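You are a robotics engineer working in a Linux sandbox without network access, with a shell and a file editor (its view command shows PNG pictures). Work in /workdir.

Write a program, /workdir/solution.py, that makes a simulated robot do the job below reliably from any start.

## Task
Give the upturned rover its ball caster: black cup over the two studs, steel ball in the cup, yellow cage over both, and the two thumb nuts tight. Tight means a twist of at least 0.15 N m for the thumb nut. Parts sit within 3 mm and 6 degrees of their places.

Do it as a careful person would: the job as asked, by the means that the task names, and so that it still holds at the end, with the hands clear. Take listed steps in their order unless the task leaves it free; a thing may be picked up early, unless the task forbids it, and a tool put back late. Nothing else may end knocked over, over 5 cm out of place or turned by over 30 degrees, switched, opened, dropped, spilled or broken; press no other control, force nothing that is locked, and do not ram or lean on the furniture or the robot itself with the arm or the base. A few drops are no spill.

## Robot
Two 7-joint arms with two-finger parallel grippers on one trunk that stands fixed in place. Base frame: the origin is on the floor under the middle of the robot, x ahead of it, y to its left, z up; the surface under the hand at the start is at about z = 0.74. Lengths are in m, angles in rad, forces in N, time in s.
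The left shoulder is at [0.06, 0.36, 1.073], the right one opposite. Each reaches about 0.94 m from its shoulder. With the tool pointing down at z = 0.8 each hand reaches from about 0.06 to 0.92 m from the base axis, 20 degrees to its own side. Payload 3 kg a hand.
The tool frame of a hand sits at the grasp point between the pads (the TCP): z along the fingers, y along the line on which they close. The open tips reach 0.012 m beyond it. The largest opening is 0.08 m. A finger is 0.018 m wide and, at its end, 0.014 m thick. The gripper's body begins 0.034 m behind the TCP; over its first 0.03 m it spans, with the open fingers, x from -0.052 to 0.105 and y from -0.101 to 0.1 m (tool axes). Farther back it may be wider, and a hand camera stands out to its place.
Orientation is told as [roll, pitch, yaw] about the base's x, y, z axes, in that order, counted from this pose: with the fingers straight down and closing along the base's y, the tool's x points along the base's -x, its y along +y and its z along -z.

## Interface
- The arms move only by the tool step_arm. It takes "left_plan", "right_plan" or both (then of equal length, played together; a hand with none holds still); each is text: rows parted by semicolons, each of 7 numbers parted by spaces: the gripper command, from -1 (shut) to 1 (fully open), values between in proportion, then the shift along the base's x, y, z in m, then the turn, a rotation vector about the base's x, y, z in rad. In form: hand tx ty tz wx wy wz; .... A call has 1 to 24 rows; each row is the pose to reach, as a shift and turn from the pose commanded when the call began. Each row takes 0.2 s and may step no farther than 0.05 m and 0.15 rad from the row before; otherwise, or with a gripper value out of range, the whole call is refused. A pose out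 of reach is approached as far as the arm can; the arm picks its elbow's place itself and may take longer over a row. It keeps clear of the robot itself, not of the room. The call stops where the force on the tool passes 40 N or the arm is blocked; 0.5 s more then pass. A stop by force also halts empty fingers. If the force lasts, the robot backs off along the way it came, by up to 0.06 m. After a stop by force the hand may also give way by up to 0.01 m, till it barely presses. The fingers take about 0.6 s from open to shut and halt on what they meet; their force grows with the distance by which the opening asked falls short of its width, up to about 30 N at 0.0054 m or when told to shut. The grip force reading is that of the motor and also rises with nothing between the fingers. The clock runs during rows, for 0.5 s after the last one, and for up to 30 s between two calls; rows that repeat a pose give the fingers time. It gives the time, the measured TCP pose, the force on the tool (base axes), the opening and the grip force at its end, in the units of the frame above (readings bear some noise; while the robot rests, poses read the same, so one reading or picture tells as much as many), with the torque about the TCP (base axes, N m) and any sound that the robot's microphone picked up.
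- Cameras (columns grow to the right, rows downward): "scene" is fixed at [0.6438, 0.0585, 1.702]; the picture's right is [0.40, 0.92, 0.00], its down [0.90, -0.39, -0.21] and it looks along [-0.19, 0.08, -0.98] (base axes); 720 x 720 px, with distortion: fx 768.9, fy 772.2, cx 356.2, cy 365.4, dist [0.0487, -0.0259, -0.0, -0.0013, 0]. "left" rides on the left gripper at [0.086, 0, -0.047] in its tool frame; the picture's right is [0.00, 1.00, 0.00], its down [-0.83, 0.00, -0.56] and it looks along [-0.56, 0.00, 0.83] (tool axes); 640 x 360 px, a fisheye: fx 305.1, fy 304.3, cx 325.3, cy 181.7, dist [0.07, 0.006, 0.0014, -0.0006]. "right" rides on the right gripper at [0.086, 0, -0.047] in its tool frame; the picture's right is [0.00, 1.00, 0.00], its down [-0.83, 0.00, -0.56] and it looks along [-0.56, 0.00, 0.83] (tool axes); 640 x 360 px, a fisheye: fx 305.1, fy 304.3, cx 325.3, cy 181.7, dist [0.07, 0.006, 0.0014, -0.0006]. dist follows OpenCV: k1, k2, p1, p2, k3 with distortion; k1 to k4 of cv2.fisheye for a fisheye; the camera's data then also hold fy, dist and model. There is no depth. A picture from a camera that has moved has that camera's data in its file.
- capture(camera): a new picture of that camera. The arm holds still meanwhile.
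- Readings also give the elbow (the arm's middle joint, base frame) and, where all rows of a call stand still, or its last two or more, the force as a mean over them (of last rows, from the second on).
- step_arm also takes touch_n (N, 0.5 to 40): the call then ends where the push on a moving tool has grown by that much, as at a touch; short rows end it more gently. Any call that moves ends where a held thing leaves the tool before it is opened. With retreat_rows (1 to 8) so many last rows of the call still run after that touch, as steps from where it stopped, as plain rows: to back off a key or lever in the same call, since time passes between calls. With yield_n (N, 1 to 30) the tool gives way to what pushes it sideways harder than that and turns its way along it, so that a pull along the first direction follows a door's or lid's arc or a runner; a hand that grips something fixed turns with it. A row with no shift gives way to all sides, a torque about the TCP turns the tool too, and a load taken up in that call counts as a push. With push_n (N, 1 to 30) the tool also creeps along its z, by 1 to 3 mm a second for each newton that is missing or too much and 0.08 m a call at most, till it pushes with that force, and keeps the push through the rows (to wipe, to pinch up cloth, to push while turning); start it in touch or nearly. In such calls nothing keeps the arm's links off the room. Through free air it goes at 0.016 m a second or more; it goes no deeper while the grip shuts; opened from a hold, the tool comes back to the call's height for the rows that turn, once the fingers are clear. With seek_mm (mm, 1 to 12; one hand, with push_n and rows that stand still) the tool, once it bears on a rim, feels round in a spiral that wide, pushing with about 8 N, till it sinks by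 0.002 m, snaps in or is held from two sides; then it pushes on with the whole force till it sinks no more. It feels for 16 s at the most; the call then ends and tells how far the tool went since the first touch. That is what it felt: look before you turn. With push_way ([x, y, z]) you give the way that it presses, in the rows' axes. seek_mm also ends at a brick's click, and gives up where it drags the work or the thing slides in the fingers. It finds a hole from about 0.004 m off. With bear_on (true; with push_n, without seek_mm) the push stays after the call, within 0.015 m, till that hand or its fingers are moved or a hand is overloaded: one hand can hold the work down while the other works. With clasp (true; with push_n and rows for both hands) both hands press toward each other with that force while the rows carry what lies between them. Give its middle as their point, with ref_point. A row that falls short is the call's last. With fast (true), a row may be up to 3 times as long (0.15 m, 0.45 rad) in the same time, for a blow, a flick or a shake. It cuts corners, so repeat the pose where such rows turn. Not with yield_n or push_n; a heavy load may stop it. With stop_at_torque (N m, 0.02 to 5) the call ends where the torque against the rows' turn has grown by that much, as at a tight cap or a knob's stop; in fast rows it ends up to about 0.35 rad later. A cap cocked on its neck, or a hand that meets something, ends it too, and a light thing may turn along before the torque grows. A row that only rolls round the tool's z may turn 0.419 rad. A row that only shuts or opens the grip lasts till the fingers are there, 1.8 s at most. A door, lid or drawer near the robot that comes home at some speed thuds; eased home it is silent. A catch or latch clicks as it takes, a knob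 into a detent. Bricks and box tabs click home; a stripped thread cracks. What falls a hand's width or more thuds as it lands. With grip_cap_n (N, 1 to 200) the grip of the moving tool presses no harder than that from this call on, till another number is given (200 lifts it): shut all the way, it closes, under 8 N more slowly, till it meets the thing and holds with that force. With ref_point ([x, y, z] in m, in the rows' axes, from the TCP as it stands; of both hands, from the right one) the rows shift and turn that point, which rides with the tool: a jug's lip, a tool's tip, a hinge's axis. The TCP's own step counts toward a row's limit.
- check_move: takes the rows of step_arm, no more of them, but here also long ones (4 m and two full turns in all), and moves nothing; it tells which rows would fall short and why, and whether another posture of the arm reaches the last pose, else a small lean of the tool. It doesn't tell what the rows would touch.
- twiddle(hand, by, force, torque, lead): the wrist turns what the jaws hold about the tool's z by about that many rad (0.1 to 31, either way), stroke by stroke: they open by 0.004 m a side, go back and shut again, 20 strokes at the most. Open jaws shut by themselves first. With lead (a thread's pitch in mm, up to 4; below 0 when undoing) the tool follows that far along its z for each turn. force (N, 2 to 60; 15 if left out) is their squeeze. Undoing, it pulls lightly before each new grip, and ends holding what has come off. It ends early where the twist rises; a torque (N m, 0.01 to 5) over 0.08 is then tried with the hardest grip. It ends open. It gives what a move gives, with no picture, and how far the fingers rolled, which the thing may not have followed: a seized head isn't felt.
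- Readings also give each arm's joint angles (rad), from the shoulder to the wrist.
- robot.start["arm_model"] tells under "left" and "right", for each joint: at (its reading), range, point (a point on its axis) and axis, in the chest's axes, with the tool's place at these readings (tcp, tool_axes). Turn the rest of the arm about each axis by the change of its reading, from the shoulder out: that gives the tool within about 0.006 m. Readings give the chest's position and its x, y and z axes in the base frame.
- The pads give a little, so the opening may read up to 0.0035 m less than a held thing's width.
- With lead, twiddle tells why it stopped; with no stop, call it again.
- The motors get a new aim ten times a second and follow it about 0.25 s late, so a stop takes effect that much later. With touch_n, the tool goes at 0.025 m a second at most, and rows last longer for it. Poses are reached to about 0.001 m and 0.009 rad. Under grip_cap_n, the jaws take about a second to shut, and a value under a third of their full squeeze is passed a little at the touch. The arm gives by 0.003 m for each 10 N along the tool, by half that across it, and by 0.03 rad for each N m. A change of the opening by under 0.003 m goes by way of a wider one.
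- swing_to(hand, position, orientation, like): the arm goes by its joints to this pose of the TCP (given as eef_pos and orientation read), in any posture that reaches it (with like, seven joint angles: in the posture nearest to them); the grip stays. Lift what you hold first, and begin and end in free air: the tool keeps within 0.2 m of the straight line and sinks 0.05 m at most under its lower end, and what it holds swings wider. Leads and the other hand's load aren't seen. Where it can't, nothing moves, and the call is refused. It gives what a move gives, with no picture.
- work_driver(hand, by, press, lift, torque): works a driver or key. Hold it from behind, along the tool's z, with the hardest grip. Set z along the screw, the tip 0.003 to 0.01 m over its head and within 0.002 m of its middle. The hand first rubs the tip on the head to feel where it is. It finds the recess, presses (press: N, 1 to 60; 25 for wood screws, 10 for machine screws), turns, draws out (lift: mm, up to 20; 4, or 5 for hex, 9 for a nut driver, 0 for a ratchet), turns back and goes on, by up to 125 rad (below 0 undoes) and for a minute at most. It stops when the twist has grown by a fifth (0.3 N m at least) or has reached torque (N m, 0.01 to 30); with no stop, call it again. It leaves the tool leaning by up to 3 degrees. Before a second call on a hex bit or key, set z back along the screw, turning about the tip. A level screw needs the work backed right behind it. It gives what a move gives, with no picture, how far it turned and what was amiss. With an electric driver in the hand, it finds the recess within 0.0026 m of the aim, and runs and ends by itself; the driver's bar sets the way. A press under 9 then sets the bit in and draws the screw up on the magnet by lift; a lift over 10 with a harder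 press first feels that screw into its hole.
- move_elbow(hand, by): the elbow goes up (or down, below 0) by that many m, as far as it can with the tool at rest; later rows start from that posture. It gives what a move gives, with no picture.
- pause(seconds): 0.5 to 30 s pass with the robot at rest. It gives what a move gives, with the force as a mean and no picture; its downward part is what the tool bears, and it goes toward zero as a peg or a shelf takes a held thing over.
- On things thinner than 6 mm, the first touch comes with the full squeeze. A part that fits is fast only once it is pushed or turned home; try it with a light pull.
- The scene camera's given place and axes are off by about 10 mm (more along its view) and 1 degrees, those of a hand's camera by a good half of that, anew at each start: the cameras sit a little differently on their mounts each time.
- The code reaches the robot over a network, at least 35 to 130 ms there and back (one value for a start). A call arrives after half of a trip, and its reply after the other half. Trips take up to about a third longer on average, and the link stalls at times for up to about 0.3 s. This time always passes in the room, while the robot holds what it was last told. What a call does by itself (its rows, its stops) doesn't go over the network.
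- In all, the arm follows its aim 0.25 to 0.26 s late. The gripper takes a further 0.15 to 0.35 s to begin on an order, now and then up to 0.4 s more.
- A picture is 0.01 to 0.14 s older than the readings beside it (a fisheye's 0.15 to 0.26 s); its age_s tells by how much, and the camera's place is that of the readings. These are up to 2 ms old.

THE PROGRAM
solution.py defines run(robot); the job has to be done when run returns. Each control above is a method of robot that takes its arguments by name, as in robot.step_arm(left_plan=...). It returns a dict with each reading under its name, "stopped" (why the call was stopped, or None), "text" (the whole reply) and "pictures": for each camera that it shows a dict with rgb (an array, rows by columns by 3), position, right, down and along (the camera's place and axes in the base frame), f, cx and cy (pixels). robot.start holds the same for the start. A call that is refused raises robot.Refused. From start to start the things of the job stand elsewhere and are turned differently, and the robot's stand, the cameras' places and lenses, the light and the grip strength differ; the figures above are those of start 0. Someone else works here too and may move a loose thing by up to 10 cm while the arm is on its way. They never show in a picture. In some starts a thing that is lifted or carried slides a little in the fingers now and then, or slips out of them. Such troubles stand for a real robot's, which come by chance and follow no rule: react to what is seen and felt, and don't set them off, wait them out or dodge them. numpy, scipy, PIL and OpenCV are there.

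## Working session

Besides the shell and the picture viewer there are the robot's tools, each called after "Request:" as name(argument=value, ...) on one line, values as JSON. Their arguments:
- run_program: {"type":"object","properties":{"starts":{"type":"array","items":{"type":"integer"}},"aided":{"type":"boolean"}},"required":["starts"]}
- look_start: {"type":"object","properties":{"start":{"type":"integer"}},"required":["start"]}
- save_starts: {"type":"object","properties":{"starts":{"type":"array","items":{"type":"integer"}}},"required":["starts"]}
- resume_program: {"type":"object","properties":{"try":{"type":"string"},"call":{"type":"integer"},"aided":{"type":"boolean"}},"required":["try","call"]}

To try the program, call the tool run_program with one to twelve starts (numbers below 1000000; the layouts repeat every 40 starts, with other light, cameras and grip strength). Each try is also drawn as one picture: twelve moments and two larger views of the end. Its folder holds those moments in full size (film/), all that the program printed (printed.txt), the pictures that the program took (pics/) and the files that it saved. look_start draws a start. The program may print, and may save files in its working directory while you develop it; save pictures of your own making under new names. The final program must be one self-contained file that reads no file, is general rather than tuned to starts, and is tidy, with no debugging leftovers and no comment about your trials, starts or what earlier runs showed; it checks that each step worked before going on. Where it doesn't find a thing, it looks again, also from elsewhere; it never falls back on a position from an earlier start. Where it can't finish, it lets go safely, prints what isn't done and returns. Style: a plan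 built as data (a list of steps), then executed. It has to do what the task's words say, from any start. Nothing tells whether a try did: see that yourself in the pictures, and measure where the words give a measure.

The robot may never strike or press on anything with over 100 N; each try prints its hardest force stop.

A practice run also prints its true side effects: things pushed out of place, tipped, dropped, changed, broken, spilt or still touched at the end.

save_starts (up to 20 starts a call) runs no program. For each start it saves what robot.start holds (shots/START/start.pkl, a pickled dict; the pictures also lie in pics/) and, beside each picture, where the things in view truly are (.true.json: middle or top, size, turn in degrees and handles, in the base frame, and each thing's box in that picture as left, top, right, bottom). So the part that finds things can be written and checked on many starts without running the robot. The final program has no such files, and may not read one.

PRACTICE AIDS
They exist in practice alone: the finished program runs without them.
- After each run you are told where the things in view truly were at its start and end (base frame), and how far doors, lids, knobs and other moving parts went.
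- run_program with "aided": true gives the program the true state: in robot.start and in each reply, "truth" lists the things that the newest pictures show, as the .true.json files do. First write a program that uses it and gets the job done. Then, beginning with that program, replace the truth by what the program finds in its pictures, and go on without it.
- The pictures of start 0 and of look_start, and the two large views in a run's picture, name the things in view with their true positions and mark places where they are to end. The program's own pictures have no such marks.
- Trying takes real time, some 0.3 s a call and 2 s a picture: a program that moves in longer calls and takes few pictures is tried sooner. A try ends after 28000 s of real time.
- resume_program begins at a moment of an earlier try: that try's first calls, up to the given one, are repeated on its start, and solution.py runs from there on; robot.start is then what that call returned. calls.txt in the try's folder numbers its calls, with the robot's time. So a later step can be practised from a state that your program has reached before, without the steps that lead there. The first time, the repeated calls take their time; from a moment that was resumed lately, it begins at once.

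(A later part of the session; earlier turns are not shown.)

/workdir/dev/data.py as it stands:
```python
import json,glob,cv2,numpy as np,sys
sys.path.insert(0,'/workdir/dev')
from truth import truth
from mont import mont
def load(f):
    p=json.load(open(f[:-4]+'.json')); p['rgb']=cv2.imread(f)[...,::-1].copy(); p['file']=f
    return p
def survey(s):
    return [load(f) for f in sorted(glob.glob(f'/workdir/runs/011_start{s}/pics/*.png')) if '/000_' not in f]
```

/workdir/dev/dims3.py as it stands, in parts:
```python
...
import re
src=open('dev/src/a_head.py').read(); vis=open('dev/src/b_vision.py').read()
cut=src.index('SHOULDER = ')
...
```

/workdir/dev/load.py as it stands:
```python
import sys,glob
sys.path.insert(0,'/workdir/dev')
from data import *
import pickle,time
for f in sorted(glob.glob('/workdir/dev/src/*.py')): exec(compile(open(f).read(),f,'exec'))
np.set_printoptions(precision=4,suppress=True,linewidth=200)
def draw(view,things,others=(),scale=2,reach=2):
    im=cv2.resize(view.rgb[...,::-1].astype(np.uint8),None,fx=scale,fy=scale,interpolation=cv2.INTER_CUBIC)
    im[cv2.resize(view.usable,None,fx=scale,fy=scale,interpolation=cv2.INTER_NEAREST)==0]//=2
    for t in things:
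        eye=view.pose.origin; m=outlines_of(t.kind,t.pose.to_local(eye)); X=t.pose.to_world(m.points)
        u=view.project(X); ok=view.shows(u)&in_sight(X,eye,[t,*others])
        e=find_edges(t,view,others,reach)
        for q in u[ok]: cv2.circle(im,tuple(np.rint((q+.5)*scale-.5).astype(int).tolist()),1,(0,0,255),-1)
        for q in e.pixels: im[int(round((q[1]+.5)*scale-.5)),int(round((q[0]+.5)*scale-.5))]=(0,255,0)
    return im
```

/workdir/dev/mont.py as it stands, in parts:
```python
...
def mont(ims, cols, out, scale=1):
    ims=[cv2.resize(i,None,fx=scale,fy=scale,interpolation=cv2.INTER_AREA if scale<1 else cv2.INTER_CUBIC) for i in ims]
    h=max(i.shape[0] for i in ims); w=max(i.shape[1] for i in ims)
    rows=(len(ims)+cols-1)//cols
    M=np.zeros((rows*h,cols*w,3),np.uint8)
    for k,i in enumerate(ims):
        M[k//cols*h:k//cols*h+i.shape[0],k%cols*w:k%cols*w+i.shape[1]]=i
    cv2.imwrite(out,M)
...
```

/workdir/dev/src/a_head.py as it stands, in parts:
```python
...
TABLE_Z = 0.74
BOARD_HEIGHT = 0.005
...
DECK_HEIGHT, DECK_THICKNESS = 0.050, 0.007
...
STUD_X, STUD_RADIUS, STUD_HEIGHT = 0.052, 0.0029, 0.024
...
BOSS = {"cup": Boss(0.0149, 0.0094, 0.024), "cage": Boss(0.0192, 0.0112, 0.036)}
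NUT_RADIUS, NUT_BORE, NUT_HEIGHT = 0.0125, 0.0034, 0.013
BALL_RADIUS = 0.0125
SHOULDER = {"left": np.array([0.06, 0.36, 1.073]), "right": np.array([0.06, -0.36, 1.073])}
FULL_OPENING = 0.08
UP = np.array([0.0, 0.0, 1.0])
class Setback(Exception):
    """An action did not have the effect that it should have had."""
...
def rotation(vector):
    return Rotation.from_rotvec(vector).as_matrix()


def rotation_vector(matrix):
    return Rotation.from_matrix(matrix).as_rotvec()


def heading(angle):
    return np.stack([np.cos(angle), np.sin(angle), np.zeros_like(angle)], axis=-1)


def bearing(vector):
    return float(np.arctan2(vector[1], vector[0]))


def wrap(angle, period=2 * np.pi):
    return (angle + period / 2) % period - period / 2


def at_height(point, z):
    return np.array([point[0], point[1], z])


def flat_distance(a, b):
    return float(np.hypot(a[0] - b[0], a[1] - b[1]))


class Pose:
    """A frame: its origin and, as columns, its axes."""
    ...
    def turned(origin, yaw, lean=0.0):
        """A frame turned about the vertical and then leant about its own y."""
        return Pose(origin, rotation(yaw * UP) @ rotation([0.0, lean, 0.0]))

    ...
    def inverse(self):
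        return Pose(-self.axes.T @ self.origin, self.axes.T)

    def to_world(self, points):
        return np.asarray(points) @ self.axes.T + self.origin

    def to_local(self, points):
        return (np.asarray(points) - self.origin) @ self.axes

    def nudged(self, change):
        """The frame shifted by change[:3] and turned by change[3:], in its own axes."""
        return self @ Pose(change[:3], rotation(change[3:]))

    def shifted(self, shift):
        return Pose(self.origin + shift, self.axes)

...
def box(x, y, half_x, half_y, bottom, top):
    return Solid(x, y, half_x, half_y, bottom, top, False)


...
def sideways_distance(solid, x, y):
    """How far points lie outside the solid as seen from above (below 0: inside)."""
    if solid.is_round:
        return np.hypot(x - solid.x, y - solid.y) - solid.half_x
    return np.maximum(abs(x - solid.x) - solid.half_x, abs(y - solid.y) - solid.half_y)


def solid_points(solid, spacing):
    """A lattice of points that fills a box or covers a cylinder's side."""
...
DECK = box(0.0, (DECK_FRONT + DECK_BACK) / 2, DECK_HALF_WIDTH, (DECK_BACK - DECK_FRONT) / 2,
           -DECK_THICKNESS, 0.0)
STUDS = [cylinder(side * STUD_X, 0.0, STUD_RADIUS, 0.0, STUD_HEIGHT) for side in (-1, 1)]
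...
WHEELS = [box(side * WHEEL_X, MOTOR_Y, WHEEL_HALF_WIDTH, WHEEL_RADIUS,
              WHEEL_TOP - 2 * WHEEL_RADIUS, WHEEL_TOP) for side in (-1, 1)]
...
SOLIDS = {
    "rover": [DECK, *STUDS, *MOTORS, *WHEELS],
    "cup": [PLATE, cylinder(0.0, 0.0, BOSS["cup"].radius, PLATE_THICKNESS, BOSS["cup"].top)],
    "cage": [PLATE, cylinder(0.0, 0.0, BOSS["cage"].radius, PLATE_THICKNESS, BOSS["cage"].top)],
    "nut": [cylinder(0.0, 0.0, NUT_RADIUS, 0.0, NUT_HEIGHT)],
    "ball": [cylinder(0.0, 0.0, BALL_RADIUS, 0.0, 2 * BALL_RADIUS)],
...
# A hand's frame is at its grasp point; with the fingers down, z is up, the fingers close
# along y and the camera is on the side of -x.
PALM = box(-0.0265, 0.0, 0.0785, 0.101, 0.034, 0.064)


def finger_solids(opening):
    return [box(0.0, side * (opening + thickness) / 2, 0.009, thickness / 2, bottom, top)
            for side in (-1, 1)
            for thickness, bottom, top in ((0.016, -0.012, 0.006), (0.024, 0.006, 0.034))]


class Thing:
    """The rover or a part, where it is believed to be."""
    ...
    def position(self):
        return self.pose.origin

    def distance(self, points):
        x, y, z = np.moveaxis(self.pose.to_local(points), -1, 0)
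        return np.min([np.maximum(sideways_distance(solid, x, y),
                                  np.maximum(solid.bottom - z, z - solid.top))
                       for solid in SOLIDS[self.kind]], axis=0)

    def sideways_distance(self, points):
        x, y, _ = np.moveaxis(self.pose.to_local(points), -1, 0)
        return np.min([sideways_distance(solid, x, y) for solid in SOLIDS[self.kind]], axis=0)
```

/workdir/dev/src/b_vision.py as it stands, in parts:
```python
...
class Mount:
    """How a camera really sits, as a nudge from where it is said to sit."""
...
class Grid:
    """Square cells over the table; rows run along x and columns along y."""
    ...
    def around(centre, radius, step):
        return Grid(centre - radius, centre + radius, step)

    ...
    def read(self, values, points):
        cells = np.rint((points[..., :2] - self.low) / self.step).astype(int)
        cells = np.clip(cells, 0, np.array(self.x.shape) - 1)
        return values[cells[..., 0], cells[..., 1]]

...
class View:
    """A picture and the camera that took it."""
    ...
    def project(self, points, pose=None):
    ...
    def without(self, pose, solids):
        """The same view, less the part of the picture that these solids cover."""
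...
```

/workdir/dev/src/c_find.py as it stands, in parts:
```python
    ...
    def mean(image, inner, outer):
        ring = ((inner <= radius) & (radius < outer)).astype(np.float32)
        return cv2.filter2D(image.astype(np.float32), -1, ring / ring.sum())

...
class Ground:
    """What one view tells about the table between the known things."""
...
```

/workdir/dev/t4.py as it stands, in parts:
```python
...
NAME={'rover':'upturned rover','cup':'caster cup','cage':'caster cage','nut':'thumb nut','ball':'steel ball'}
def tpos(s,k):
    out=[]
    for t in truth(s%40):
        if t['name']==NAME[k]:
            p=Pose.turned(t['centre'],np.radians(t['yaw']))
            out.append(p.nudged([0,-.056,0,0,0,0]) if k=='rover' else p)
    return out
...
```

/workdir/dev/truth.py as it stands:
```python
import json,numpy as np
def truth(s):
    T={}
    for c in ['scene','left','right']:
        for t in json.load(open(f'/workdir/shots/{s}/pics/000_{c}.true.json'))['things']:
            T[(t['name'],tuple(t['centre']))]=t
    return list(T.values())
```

```bash
cd /workdir; python3 - <<'EOF'
p='dev/src/a_head.py'; s=open(p).read()
a=s.index('    def distance(self, points):')
s=s[:a]+'''    def distance(self, points, with_space_below=False):
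        """How far points lie outside the thing, or outside it and all that it covers."""
        x, y, z = np.moveaxis(self.pose.to_local(points), -1, 0)
        distances = []
        for solid in SOLIDS[self.kind]:
            above = z - solid.top
            upright = above if with_space_below else np.maximum(above, solid.bottom - z)
            distances.append(np.maximum(sideways_distance(solid, x, y), upright))
        return np.min(distances, axis=0)


'''
open(p,'w').write(s)
EOF
cat > dev/src/d_hand.py <<'EOF'
# ---------------------------------------------------------------- moving a hand

ROW_SHIFT, ROW_TURN, ROW_ROLL, MOST_ROWS = 0.035, 0.14, 0.4, 20
TRAVEL_Z = 0.88
SHUT = 0.0

# The wrist lies this far up the tool and off its axis, and the arm holds it this far at most.
WRIST_HEIGHT, WRIST_OFFSET, ARM_LENGTH = 0.22, 0.088, 0.718
LEAST_SPARE_REACH = 0.008
WRIST_MIDDLE, WRIST_RANGE = 0.8, 2.6
CAMERA_PLACE, CAMERA_TILT = np.array([-0.086, 0.0, 0.047]), 0.594


class Hand:
    """One arm with its gripper and camera."""

    def __init__(self, robot, name):
        self.robot, self.name = robot, name
        self.side = 1 if name == "left" else -1
        self.readings = robot.start
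        self.aim = self.pose
        self.opening = FULL_OPENING
        self.mount = Mount()
        self.held = None
        self.grip = None
        self.picked_at = None

    def reading(self, key):
        return self.readings[f"{self.name}_{key}"]

    @property
    def pose(self):
        return Pose(self.reading("eef_pos"),
                    Rotation.from_euler("xyz", self.reading("orientation")).as_matrix())

    @property
    def width(self):
        return self.reading("grip_width")

    def outward(self, point):
        return bearing(point - SHOULDER[self.name])

    def spare_reach(self, points, up=UP):
        """How much farther the arm could stretch with its grasp point at these points."""
        span = points + WRIST_HEIGHT * up - SHOULDER[self.name]
        along = span @ up
        across = np.linalg.norm(span - np.multiply.outer(along, up), axis=-1)
        return ARM_LENGTH - np.hypot(across - WRIST_OFFSET, along)

    def wrist_turn(self, pose):
        """How far the last joint is from the middle of its range."""
        return wrap(pose.yaw - self.outward(pose.origin) + self.side * WRIST_MIDDLE)

    def reaches(self, pose, sweep=0.0):
        return (self.spare_reach(pose.origin, pose.axes[:, 2]) > LEAST_SPARE_REACH
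                and abs(self.wrist_turn(pose)) + sweep < WRIST_RANGE)

    def within_reach(self, pose, spare):
        """The pose, drawn toward the shoulder as far as needed."""
        lack = max(0.0, spare - self.spare_reach(pose.origin, pose.axes[:, 2]))
        return pose.shifted(-lack * heading(self.outward(pose.origin)))

    def path(self, goal, row_shift, row_turn):
        """Poses from the present aim to the goal, turning the way that the wrist can."""
        ends = []
        for pose in (self.aim, goal):
            yaw = self.outward(pose.origin) - self.side * WRIST_MIDDLE + self.wrist_turn(pose)
            ends.append(np.array([*pose.origin, yaw,
                                  *rotation_vector(rotation(-yaw * UP) @ pose.axes)]))
        change = ends[1] - ends[0]
        count = int(max(np.linalg.norm(change[:3]) / row_shift,
                        (abs(change[3]) + np.linalg.norm(change[4:])) / row_turn)) + 1
        return [self.within_reach(Pose(way[:3], rotation(way[3] * UP) @ rotation(way[4:])), 0.004)
                for way in np.linspace(*ends, count + 1)[1:]]

    def play(self, rows, **options):
        """Run rows of (opening, pose) and tell why they were stopped, if they were."""
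        numbers = [[2 * opening / FULL_OPENING - 1, *(pose.origin - self.aim.origin),
                    *rotation_vector(pose.axes @ self.aim.axes.T)] for opening, pose in rows]
        plan = ";".join(" ".join(f"{number:.5f}" for number in row) for row in numbers)
        self.readings = self.robot.step_arm(**{f"{self.name}_plan": plan}, **options)
        self.opening, self.aim = rows[-1]
        if self.readings["stopped"]:
            self.aim = self.pose
        return self.readings["stopped"]

    def follow(self, goal, row_shift=ROW_SHIFT, row_turn=ROW_TURN, **options):
        rows = [(self.opening, pose) for pose in self.path(goal, row_shift, row_turn)]
        for first in range(0, len(rows), MOST_ROWS):
            stopped = self.play(rows[first:first + MOST_ROWS], **options)
            if stopped:
                return stopped
        return None

    def misses(self, goal, shift, turn):
        return (np.linalg.norm(self.pose.origin - goal.origin) > shift
                or np.linalg.norm(rotation_vector(self.pose.axes @ goal.axes.T)) > turn)

    def move(self, goal):
        """Go through free air."""
        for _ in range(3):
            stopped = self.follow(goal)
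            if stopped:
                raise Setback(f"the {self.name} hand was stopped: {stopped}")
            if not self.misses(goal, 0.006, 0.05):
                return
            self.settle()
            if not self.misses(goal, 0.006, 0.05):
                return
            self.aim = self.pose
        raise Setback(f"the {self.name} hand does not get to its goal")

    def feel(self, goal, force=4.0):
        """Go slowly, and tell whether a touch ended the move."""
        return bool(self.follow(goal, row_shift=0.005, touch_n=force))

    def settle(self):
        self.readings = self.robot.pause(seconds=0.5)
        self.aim = self.aim.nudged(0.5 * np.concatenate(
            [self.aim.to_local(self.pose.origin),
             rotation_vector(self.aim.axes.T @ self.pose.axes)]))

    def home_in(self, goal):
        """Trim the hand's pose onto a goal that is close by."""
        for _ in range(4):
            self.settle()
            if not self.misses(goal, 0.0006, 0.008):
                return
            self.move(goal)

    def rise(self):
        if self.aim.origin[2] < TRAVEL_Z - 0.02:
            self.move(Pose(at_height(self.aim.origin, TRAVEL_Z), self.aim.axes))

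    def travel(self, goal):
        self.rise()
        if self.misses(goal, 0.002, 0.02):
            self.move(goal)

    def set_opening(self, opening):
        self.play([(opening, self.aim)])

    def look(self):
        self.settle()
        picture = self.robot.capture(camera=self.name)["pictures"][self.name]
        return View(picture, self.mount).without(self.pose, finger_solids(self.width))

    def vantage(self, point, height, turn=0.0, leans=(0.4, 0.2, 0.0)):
        """A pose that has the point in mid-picture, from as nearly above as the arm allows."""
        yaw = self.outward(point) + turn
        for lean in leans:
            eye = point + height * (UP - np.tan(CAMERA_TILT - lean - 0.08) * heading(yaw))
            pose = Pose.turned(eye, yaw, lean) @ Pose(-CAMERA_PLACE)
            pose = Pose(at_height(pose.origin, max(pose.origin[2], TRAVEL_Z)), pose.axes)
            if self.spare_reach(pose.origin, pose.axes[:, 2]) > 0.02:
                break
        return self.within_reach(pose, 0.02)

    def park(self):
        self.travel(Pose([0.38, 0.42 * self.side, 1.08]))


EOF
cat > dev/src/e_choose.py <<'EOF'
# ---------------------------------------------------------------- choosing grasps and places

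# The height of the grasp point over a part's underside, and the part's width there.
Hold = namedtuple("Hold", "height width")
HOLDS = {"cup": Hold(0.020, 2 * BOSS["cup"].radius), "cage": Hold(0.023, 2 * BOSS["cage"].radius),
         "ball": Hold(0.018, 2 * BALL_RADIUS), "nut": Hold(0.014, 2 * NUT_RADIUS)}
PLATES = ("cup", "cage")
FINGER_PLAY = 0.011
YAWS = np.arange(24) * np.pi / 12
LEANS = (0.0, 0.2, -0.2, 0.4, -0.32, 0.55)
PALM_POINTS = solid_points(PALM._replace(top=PALM.bottom + 0.02), 0.009)

# Costs count the millimetres by which a hand lacks its margin from other things.
HAND_MARGIN = 0.006
RELAY_COST = 3.5

Grasp = namedtuple("Grasp", "cost hand pose direct")


def grasp_pose(part, yaw, lean):
    """The hand round the part, raised so that a leaning fingertip comes no lower."""
    pose = Pose.turned(part.position + (HOLDS[part.kind].height - 0.006) * UP, yaw, lean)
    rise = 0.0 if part.kind == "ball" else 0.009 * abs(np.sin(lean))
    return (pose @ Pose(0.006 * UP)).shifted(rise * UP)


class Surroundings:
    """What a hand has to keep clear of while it holds a part on the table."""

    def __init__(self, part, things, ground, span):
        self.kind, self.ground, self.span = part.kind, ground, span
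        self.others = [thing for thing in things if thing is not part]
        fingers = finger_solids(HOLDS[part.kind].width + FINGER_PLAY)
        self.fingers = np.concatenate([solid_points(solid, 0.005) for solid in fingers])
        self.tips = [solid_points(solid._replace(half_x=0.012, half_y=0.011, top=solid.bottom),
                                  0.002) for solid in fingers[::2]]

    def crowding(self, pose):
        fingers, palm = pose.to_world(self.fingers), pose.to_world(PALM_POINTS)
        points = np.concatenate([fingers, palm])
        gap = min([HAND_MARGIN] + [other.distance(points, with_space_below=True).min()
                                   for other in self.others
                                   if flat_distance(other.position, pose.origin) < 0.33])
        tips = max(self.ground.under(pose.to_world(tip)).mean() for tip in self.tips)
        low_palm = self.ground.under(palm - 0.003 * UP).sum() + 20 * (palm[:, 2] < 0.753).sum()
        astray = max(0.0, self.span[0] - palm[:, 1].min(), palm[:, 1].max() - self.span[1])
        return 1000 * (HAND_MARGIN - gap) + 15 * tips + 0.8 * np.sqrt(low_palm) + 100 * astray


def awkwardness(hand, pose):
    spare = hand.spare_reach(pose.origin, pose.axes[:, 2])
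    return 80 * max(0.0, 0.025 - spare) + 0.15 * abs(wrap(pose.yaw - hand.outward(pose.origin)))


def best_grasp(part, hands, placers, surroundings, failed=(), leans=LEANS):
    """The cheapest way to pick the part up; it is direct if that hold can also fit the part."""
    grasps = []
    for lean in leans:
        for turn in YAWS:
            pose = grasp_pose(part, part.pose.yaw + turn, lean)
            able = [hand for hand in hands if hand.reaches(pose)]
            if not able:
                continue
            cost = surroundings.crowding(pose) + 2.5 * abs(lean)
            if part.kind in PLATES:
                cost += 3.0 * min(abs(np.sin(turn)), 0.6)
            cost += sum(6.0 * max(0.0, 1 - np.linalg.norm(rotation_vector(pose.axes.T @ axes)))
                        for axes in failed)
            for hand in able:
                direct = hand in placers and (lean == 0.0 or part.kind == "ball")
                relays = 0 if direct else 1 if hand in placers else 1.1
                grasps.append(Grasp(cost + awkwardness(hand, pose) + RELAY_COST * relays,
                                    hand, pose, direct))
    return min(grasps, key=lambda grasp: grasp.cost, default=None)


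def free_places(part, receiver, surroundings):
    """Some bare spots for the part that the receiving hand reaches, or nearly does."""
    ground = surroundings.ground
    points = ground.grid.points(TABLE_Z + BOARD_HEIGHT / 2)[::4, ::4].reshape(-1, 3)
    spine = np.linspace(-0.05, 0.05, 5) if part.kind in PLATES else np.zeros(1)
    gap = np.min([other.distance(points, with_space_below=True)
                  for other in surroundings.others if other.kind in ("rover", "cage")], axis=0)
    cost = (400 * np.maximum(0.0, 0.02 - receiver.spare_reach(points + 0.015 * UP))
            + 40 * np.maximum(0.0, 0.08 - gap)
            + 60 * np.maximum(0.0, 0.06 - ground.grid.read(ground.inland, points))
            + 3 * np.linalg.norm(points - part.position, axis=1))
    places = []
    for yaw in YAWS[:12:2] if part.kind in PLATES else [0.0]:
        room = ground.grid.read(ground.room, points[:, None] + spine[:, None] * heading(yaw)).min(1)
        costs = np.where(room > 0.027, cost + 150 * np.maximum(0.0, 0.04 - room), np.inf)
        for _ in range(8 if part.kind in PLATES else 30):
            best = costs.argmin()
            if np.isfinite(costs[best]):
                places.append((costs[best], Pose.turned(points[best], yaw)))
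                costs[np.linalg.norm(points - points[best], axis=1) < 0.025] = np.inf
    return sorted(places, key=lambda place: place[0])


def best_set_down(part, grasp, receiver, surroundings):
    """The pose in which the grasping hand should leave the part for an easy, upright hold."""
    grip = grasp.pose.inverse() @ part.pose
    best_cost, best_pose = np.inf, None
    for cost, place in free_places(part, receiver, surroundings):
        if cost >= best_cost:
            break
        poses = [place @ Pose.turned(np.zeros(3), turn) @ grip.inverse()
                 for turn in (YAWS[::12] if part.kind in PLATES else YAWS)]
        options = [(surroundings.crowding(pose) + awkwardness(grasp.hand, pose), pose)
                   for pose in poses if grasp.hand.reaches(pose)]
        if options:
            giving, pose = min(options, key=lambda option: option[0])
            taking = best_grasp(Thing(part.kind, place), [receiver], [receiver], surroundings,
                                leans=[0.0])
            cost += giving + (taking.cost if taking else 2 * RELAY_COST)
            if cost < best_cost:
                best_cost, best_pose = cost, pose
    return best_pose


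def best_rover_shift(rover, hand, things, ground):
    """A short slide over bare table that brings both studs within the hand's reach."""
    footprint = rover.pose.to_world(np.concatenate(
        [solid_points(solid._replace(bottom=-DECK_HEIGHT, top=-DECK_HEIGHT), 0.008)
         for solid in (DECK, *WHEELS)]))
    body = rover.pose.to_world(solid_points(DECK, 0.2))
    studs = rover.pose.to_world([(stud.x, 0.0, STUD_HEIGHT) for stud in STUDS])
    best_cost, best_shift = np.inf, None
    for shift in Grid.around(np.zeros(2), 0.14, 0.01).points(0.0).reshape(-1, 3):
        spare = hand.spare_reach(studs + shift).min()
        if spare < LEAST_SPARE_REACH + 0.006 or ground.grid.read(ground.inland, body + shift).min() < 0:
            continue
        swept = np.concatenate([footprint + shift / 2, footprint + shift])
        swept = swept[rover.distance(swept, with_space_below=True) > 0.005]
        gap = min([1.0] + [thing.distance(swept).min(initial=1.0) for thing in things])
        cost = (30 * np.linalg.norm(shift) + 150 * max(0.0, 0.025 - spare)
                + 0.2 * ground.under(swept + 0.002 * UP).sum() + 30 * max(0.0, 0.06 - gap))
        if gap > 0.008 and cost < best_cost:
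            best_cost, best_shift = cost, shift
    return best_shift


EOF
cat > dev/t7.py <<'EOF'
from t4 import *
class R: start={f'{h}_{k}':v for h in('left','right') for k,v in(('eef_pos',[.4,0,1]),('orientation',[0,0,0]))}
H=[Hand(R,'left'),Hand(R,'right')]
class TG:
    def __init__(s,st):
        s.grid=g=Grid([.3,-.6],[1.1,.7],.002); s.heights=np.full(g.x.shape,.74)
        T=truth(st); b=[t for t in T if t['name']=='caster parts board'][0]
        def d(t):
            q=Pose.turned(t['centre'],np.radians(t['yaw'])).to_local(g.points(0)); return np.maximum(abs(q[...,0])-t['size'][0]/2,abs(q[...,1])-t['size'][1]/2)
        s.heights[(d(b)<.001)&(d(b)>-.007)]=.752
        for t in T:
            if 'tray' in t['name']: s.heights[d(t)<.003]=.783
        s.inland=g.x-(b['centre'][0]-.14)
    under=Ground.under
def things(s):
    out=[]
    for k in NAME:
        for t,p in zip([t for t in truth(s) if t['name']==NAME[k]],tpos(s,k)): out.append(Thing(k,Pose(at_height(p.origin,.79 if k=='rover' else t['foot_top_z'][0]),p.axes)))
    return out
SE={'cup':[[0,0,0]],'ball':[[0,0,.0197]],'cage':[[0,0,.006]]}
for s in range(40):
    T=things(s); rover=T[0]; G=TG(s); txt=''; ys=[t.position[1] for t in T]; span=(min(ys)-.2,max(ys)+.115)
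    st=rover.pose.to_world([[-.052,0,.03],[.052,0,.03]])
    if not all(any(h.spare_reach(p)>LEAST_SPARE_REACH+.004 for h in H) for p in st):
        sh=best_rover_shift(rover,H[1],T[1:],G); txt+=f' SHIFT {sh[:2].round(2) if sh is not None else None}'
        if sh is not None: rover.pose=rover.pose.shifted(sh)
    nuts=[t for t in T if t.kind=='nut']; by={t.kind:t for t in T}
    for part,seat in [(by['cup'],[0,0,0]),(by['ball'],[0,0,.0197]),(by['cage'],[0,0,.006]),(nuts[0],[-.052,0,.012]),(nuts[1],[.052,0,.012])]:
        tp=rover.pose@Pose(seat); pl=[h for h in H if h.spare_reach(tp.origin+.02*UP)>LEAST_SPARE_REACH+.004]
        S=Surroundings(part,T,G,span); g=best_grasp(part,H,pl,S)
        txt+=f" | {part.kind} "+(f"{g.hand.name[0].upper()}{'' if g.direct else '>'} c{S.crowding(g.pose):.1f}"+(f" l{-np.arcsin(g.pose.axes[2,0]):.2f}" if g.pose.slant>.01 else '') if g else 'NONE')
        part.pose=tp
    print(s,txt,flush=True)
EOF
time python3 dev/t7.py
```

```text
0  | cup L c0.0 | ball L c0.0 | cage L c0.0 | nut L c0.0 | nut L c1.2
1  | cup L c0.0 | ball L c0.0 | cage L c0.0 | nut L c0.0 | nut L c0.0
2  | cup L c0.0 | ball L c0.0 | cage L c0.0 | nut L c0.0 | nut L c0.0Traceback (most recent call last):
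  File "/workdir/dev/t7.py", line 22, in <module>
    T=things(s); rover=T[0]; G=TG(s); txt=''; ys=[t.position[1] for t in T]; span=(min(ys)-.2,max(ys)+.115)
                               ~~^^^
  File "/workdir/dev/t7.py", line 12, in __init__
    if 'tray' in t['name']: s.heights[d(t)<.003]=.783
                                      ~^^^
  File "/workdir/dev/t7.py", line 9, in d
    q=Pose.turned(t['centre'],np.radians(t['yaw'])).to_local(g.points(0)); return np.maximum(abs(q[...,0])-t['size'][0]/2,abs(q[...,1])-t['size'][1]/2)
                                         ~^^^^^^^
KeyError: 'yaw'

real	0m1.593s
user	0m1.538s
sys	0m0.139s
```

```bash
cd /workdir; sed -i "s/np.radians(t\['yaw'\]))\.to_local/np.radians(t.get('yaw',-90))).to_local/" dev/t7.py; time python3 dev/t7.py
```

```text
0  | cup L c0.0 | ball L c0.0 | cage L c0.0 | nut L c0.0 | nut L c1.2
1  | cup L c0.0 | ball L c0.0 | cage L c0.0 | nut L c0.0 | nut L c0.0
2  | cup L c0.0 | ball L c0.0 | cage L c0.0 | nut L c0.0 | nut L c0.0Traceback (most recent call last):
  File "/workdir/dev/t7.py", line 22, in <module>
    T=things(s); rover=T[0]; G=TG(s); txt=''; ys=[t.position[1] for t in T]; span=(min(ys)-.2,max(ys)+.115)
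                               ~~^^^
  File "/workdir/dev/t7.py", line 12, in __init__
    if 'tray' in t['name']: s.heights[d(t)<.003]=.783
                                      ~^^^
  File "/workdir/dev/t7.py", line 9, in d
    q=Pose.turned(t['centre'],np.radians(t.get('yaw',-90))).to_local(g.points(0)); return np.maximum(abs(q[...,0])-t['size'][0]/2,abs(q[...,1])-t['size'][1]/2)
                                                                                                                   ~^^^^^^^^
KeyError: 'size'

real	0m1.341s
user	0m1.433s
sys	0m0.101s
```

```bash
cd /workdir; python3 - <<'EOF'
import sys; sys.path.insert(0,'dev')
from truth import truth
for s in (1,2,3,5,9): print(s,[(t['name'],t['centre'],t.get('size')) for t in truth(s) if 'tray' in t['name']])
print([s for s in range(40) if not any('tray' in t['name'] for t in truth(s))])
EOF
```

```text
1 []
2 [('wheels tray', [0.87, -0.15, 0.76], [0.19, 0.13, 0.04])]
3 [('disc tray', [0.808, 0.532, 1.036], None), ('wheels tray', [0.82, -0.2, 0.76], [0.19, 0.13, 0.04])]
5 [('beams tray', [0.87, 0.29, 0.76], [0.19, 0.13, 0.04])]
9 []
[1, 6, 9, 10, 12, 13, 14, 16, 19, 20, 26, 27, 28, 31, 32, 33, 36, 37, 38, 39]
```

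```bash
cd /workdir; python3 - <<'EOF'
p='dev/t7.py'; s=open(p).read()
s=s.replace("""        for t in T:
            if 'tray' in t['name']: s.heights[d(t)<.003]=.783
""","""        s.heights[g.x>max(b['centre'][0]+.155,max(t['centre'][0] for t in T if t['name'] in('thumb nut','steel ball'))+.022)]=.783
""")
open(p,'w').write(s)
EOF
time python3 dev/t7.py
```

```text
0  | cup L c0.0 | ball L c0.2 | cage L c0.0 | nut L c0.0 | nut L c1.2
1  | cup L c0.0 | ball L c0.0 | cage L c0.0 | nut L c0.0 | nut L c0.0
2  | cup L c0.0 | ball L c0.0 | cage L c0.0 | nut L c0.5 | nut L c0.0
3  | cup L c0.0 | ball R c0.4 l0.20 | cage R c0.0 | nut L c0.0 | nut L c0.0
4  | cup L c0.0 | ball R c6.3 | cage R c0.0 | nut L> c4.2 l-0.32 | nut L c2.6
5  | cup L> c0.0 | ball L> c0.0 | cage L> c0.0 | nut L> c0.0 | nut L> c0.0
6  SHIFT [-0.06 -0.01] | cup L> c0.0 | ball L> c0.0 | cage L> c0.0 | nut L> c0.0 l0.55 | nut L> c0.0
7  | cup L c0.0 | ball L c0.0 | cage L c0.0 | nut L> c0.0 l-0.20 | nut L c0.0
8  | cup L> c0.0 | ball R c0.0 l0.55 | cage R c0.0 | nut R c0.0 | nut R c0.0
9  | cup L> c0.0 | ball R c1.6 l-0.20 | cage L> c0.0 | nut L> c0.0 l0.40 | nut R c0.0
10  | cup L> c0.0 | ball R c0.0 | cage R c0.0 | nut R> c0.0 l-0.32 | nut L> c2.5 l-0.32
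11  | cup L c1.3 | ball L c0.0 | cage R c0.0 | nut L c0.0 | nut L> c0.0
12  SHIFT [-0.07 -0.06] | cup L> c0.0 l0.20 | ball R c0.0 l-0.32 | cage L> c0.0 | nut L> c0.0 l-0.20 | nut L> c0.0 l-0.20
13  | cup L> c0.0 | ball L> c2.2 l-0.20 | cage L> c0.0 | nut L c1.2 | nut R c0.0
14  SHIFT [-0.02 -0.02] | cup L> c0.0 | ball R c0.0 | cage L> c0.0 | nut R> c16.0 l0.40 | nut R c0.0
15  | cup L c0.0 | ball L c0.3 | cage R c0.0 | nut L> c0.0 | nut L c0.0
16  | cup L> c0.0 | ball R c0.0 | cage L> c0.0 | nut L> c0.0 | nut L c0.0
17  | cup L> c0.0 | ball R c3.5 | cage L> c0.0 | nut L c0.0 | nut R c0.0
18  | cup L c0.0 | ball R c0.0 l0.20 | cage R c0.0 | nut L c0.0 | nut L c0.0
19  SHIFT [-0.02 -0.01] | cup L c0.0 | ball L c0.0 | cage L c0.0 | nut L c0.0 | nut L c0.4
20  | cup L> c0.0 l-0.20 | ball R c0.0 | cage L> c0.0 | nut R> c0.0 l-0.20 | nut L> c0.0
21  | cup L c0.0 | ball R c0.0 | cage L c0.0 | nut R> c0.0 l-0.20 | nut L c0.0
22  | cup L c0.0 | ball L c0.0 | cage L c0.0 | nut L c0.0 | nut L c0.0
23  | cup L> c0.0 | ball R c0.0 l0.55 | cage L> c0.0 | nut L> c0.6 l0.40 | nut L c0.0
24  | cup L c0.0 | ball L c0.0 | cage L c0.0 | nut R c0.4 | nut L> c0.0 l-0.32
25  | cup L c0.0 | ball L c0.0 l-0.20 | cage L c0.0 | nut L c0.0 | nut L c0.0
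26  | cup L c0.0 | ball L c0.0 | cage L c0.0 | nut L> c0.0 | nut R c0.0
27  | cup L> c0.0 | ball R c0.0 l0.55 | cage L> c0.0 | nut R c0.0 | nut L c0.0
28  | cup L c0.0 | ball L c0.0 l-0.20 | cage L c0.0 | nut L c0.0 | nut R> c0.0 l-0.20
29  | cup L c0.0 | ball L c0.0 | cage L c0.0 | nut L c0.0 | nut L> c0.0 l-0.20
30  | cup L c0.0 | ball L c0.0 | cage L c0.0 | nut L> c0.0 | nut L c0.0
31  | cup L> c0.2 | ball R c0.0 | cage L> c0.0 | nut L> c0.0 | nut R c0.0
32  | cup L> c0.0 | ball L> c0.0 l-0.32 | cage L> c0.0 | nut R c0.0 | nut R c0.0
33  | cup L c0.0 | ball L c0.0 l-0.20 | cage L c0.0 | nut L> c0.0 | nut L c0.0
34  | cup L c0.0 | ball L c0.0 | cage L c0.0 | nut L> c0.0 | nut L c0.0
35  | cup L c0.0 | ball L c0.0 | cage L c0.0 | nut L c0.0 | nut L c0.0
36  | cup L c0.0 | ball L c0.0 l-0.20 | cage L c0.0 | nut L c0.0 | nut L> c0.0
37  | cup R c1.9 | ball L c0.0 | cage L c0.0 | nut L c0.0 | nut L c0.0
38  | cup L c0.0 | ball L c0.0 | cage L c0.0 | nut L> c0.8 l-0.32 | nut L> c0.0
39  SHIFT [-0.04 -0.03] | cup L> c0.0 | ball L> c0.0 l-0.20 | cage L> c0.0 | nut L> c0.0 | nut R c2.8
real	0m14.368s
user	0m14.320s
sys	0m0.236s
```

```bash
cd /workdir; cat > dev/t8.py <<'EOF'
from load import *
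ims=[]
for s in range(40):
    st=pickle.load(open(f'shots/{s}/start.pkl','rb')); v=View(st['pictures']['scene'],Mount())
    for h in('left','right'):
        P=Pose(st[h+'_eef_pos'],Rotation.from_euler('xyz',st[h+'_orientation']).as_matrix())
        u=v.project(P.to_world([-.02,0,.05]))
        if 110<u[0]<610 and 110<u[1]<610:
            im=cv2.resize(v.rgb[...,::-1].astype(np.uint8),None,fx=1.3,fy=1.3)
            for z,c in((.034,(0,0,255)),):
                q=v.project(P.to_world([[-.105,-.1,z],[.052,-.1,z],[.052,.1,z],[-.105,.1,z]]))*1.3
                cv2.polylines(im,[q.astype(np.int32)],True,c,1)
            c=np.clip(u*1.3,200,736).astype(int); e=P.to_local(v.pose.origin)
            ims.append((np.hypot(e[0],e[1])/e[2],im[c[1]-200:c[1]+200,c[0]-200:c[0]+200]))
ims.sort(key=lambda a:-a[0]); print(len(ims),[round(a[0],2) for a in ims])
mont([a[1] for a in ims[:8]],4,'dev/m1.png')
EOF
python3 dev/t8.py
```

```text
19 [np.float64(0.75), np.float64(0.74), np.float64(0.56), np.float64(0.55), np.float64(0.52), np.float64(0.51), np.float64(0.48), np.float64(0.48), np.float64(0.45), np.float64(0.45), np.float64(0.42), np.float64(0.41), np.float64(0.39), np.float64(0.35), np.float64(0.31), np.float64(0.31), np.float64(0.27), np.float64(0.24), np.float64(0.24)]
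```

View /workdir/dev/m1.png

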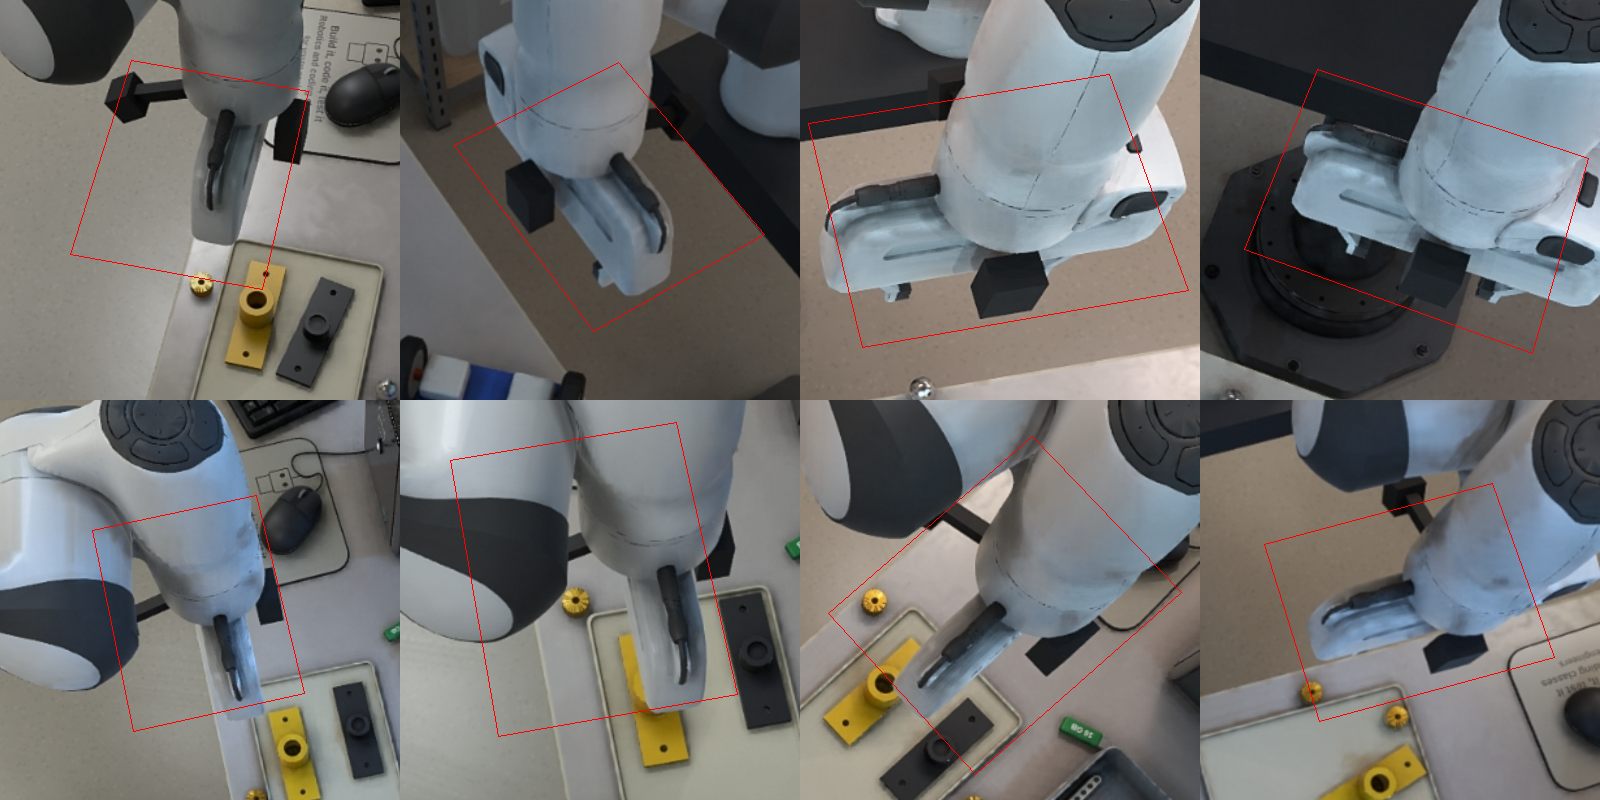

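```bash
cd /workdir; python3 - <<'EOF'
p='dev/src/a_head.py'; s=open(p).read()
s=s.replace('''# along y and the camera is on the side of -x.
PALM = box(-0.0265, 0.0, 0.0785, 0.101, 0.034, 0.064)
''','''# along y and the camera is on the side of -x.  The palm is a cross of body and camera mount.
PALM = [box(0.0, 0.0, 0.03, 0.101, 0.034, 0.064), box(-0.0265, 0.0, 0.0785, 0.027, 0.034, 0.064)]
''')
open(p,'w').write(s)
p='dev/src/e_choose.py'; s=open(p).read()
s=s.replace('PALM_POINTS = solid_points(PALM._replace(top=PALM.bottom + 0.02), 0.009)','PALM_POINTS = np.concatenate([solid_points(solid, 0.008) for solid in PALM])')
open(p,'w').write(s)
EOF
time python3 dev/t7.py | grep -E 'l-?0|c[1-9]'
```

```text
3  | cup L c0.0 | ball R c0.4 l0.20 | cage R c0.0 | nut L c0.0 | nut L c0.0
4  | cup L c0.0 | ball R c6.5 | cage R c0.0 | nut L> c4.3 l-0.32 | nut L c1.3
6  SHIFT [-0.06 -0.01] | cup L> c0.0 | ball R c0.0 l-0.32 | cage L> c0.0 | nut L> c0.0 l0.55 | nut L> c0.0
7  | cup L c0.0 | ball L c0.0 | cage L c0.0 | nut L c3.2 | nut L c0.0
8  | cup L> c0.0 | ball R c0.0 l0.55 | cage R c0.0 | nut R c0.0 | nut R c0.0
9  | cup L> c0.0 | ball R c0.4 l0.20 | cage L> c0.0 | nut L> c0.0 l0.40 | nut R c0.0
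10  | cup L> c0.0 | ball R c0.0 | cage R c0.0 | nut R c0.0 | nut L> c2.3 l-0.32
11  | cup L c1.3 | ball L c0.0 | cage R c0.0 | nut L c0.0 | nut L> c0.0
12  SHIFT [-0.07 -0.06] | cup L> c0.0 l-0.20 | ball R c0.0 l-0.32 | cage L> c0.0 | nut L> c0.0 l-0.20 | nut R> c0.0 l-0.32
13  | cup L> c0.0 | ball L> c0.9 l-0.20 | cage L> c0.0 | nut L c1.2 | nut R c0.0
14  SHIFT [-0.02 -0.02] | cup L> c0.0 | ball R c0.0 | cage L> c0.0 | nut R> c15.8 l0.55 | nut R c0.0
16  | cup L> c0.0 | ball R c0.0 | cage L> c0.0 | nut R c3.3 | nut L c0.0
17  | cup L> c0.0 | ball R c3.5 | cage L> c0.0 | nut L c0.0 | nut R c0.0
18  | cup L c0.0 | ball L c0.0 l-0.20 | cage R c0.0 | nut L c0.0 | nut L c0.0
20  | cup L> c0.0 l-0.20 | ball R c0.0 | cage L> c0.0 | nut R> c0.0 l-0.20 | nut L> c0.0
21  | cup L c0.0 | ball R c0.0 | cage L c0.0 | nut R> c0.0 l-0.20 | nut L c0.0
23  | cup L> c0.0 | ball R c0.0 l0.55 | cage L> c0.0 | nut L> c0.6 l0.40 | nut L c0.0
24  | cup L c0.0 | ball L c0.0 | cage L c0.0 | nut R c0.4 | nut L> c0.2 l-0.20
27  | cup L> c0.0 | ball R c0.0 l0.55 | cage L> c0.0 | nut R c0.0 | nut L c0.0
28  | cup L c0.0 | ball L c0.0 l-0.20 | cage L c0.0 | nut L c0.0 | nut R> c0.0 l-0.20
29  | cup L c0.0 | ball L c0.0 | cage L c0.0 | nut L c0.0 | nut L c3.9
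32  | cup L> c0.0 | ball L> c0.0 l-0.32 | cage L> c0.0 | nut R c0.0 | nut R c0.0
33  | cup L c0.0 | ball L c0.0 l-0.20 | cage L c0.0 | nut L> c0.0 | nut L c0.0
38  | cup L c0.0 | ball L c0.0 | cage L c0.0 | nut L> c0.0 l-0.32 | nut R c1.3
39  SHIFT [-0.04 -0.03] | cup L> c0.0 | ball L> c0.0 l-0.20 | cage L> c0.0 | nut L> c0.0 | nut R c0.0
real	0m15.514s
user	0m15.392s
sys	0m0.308s
```

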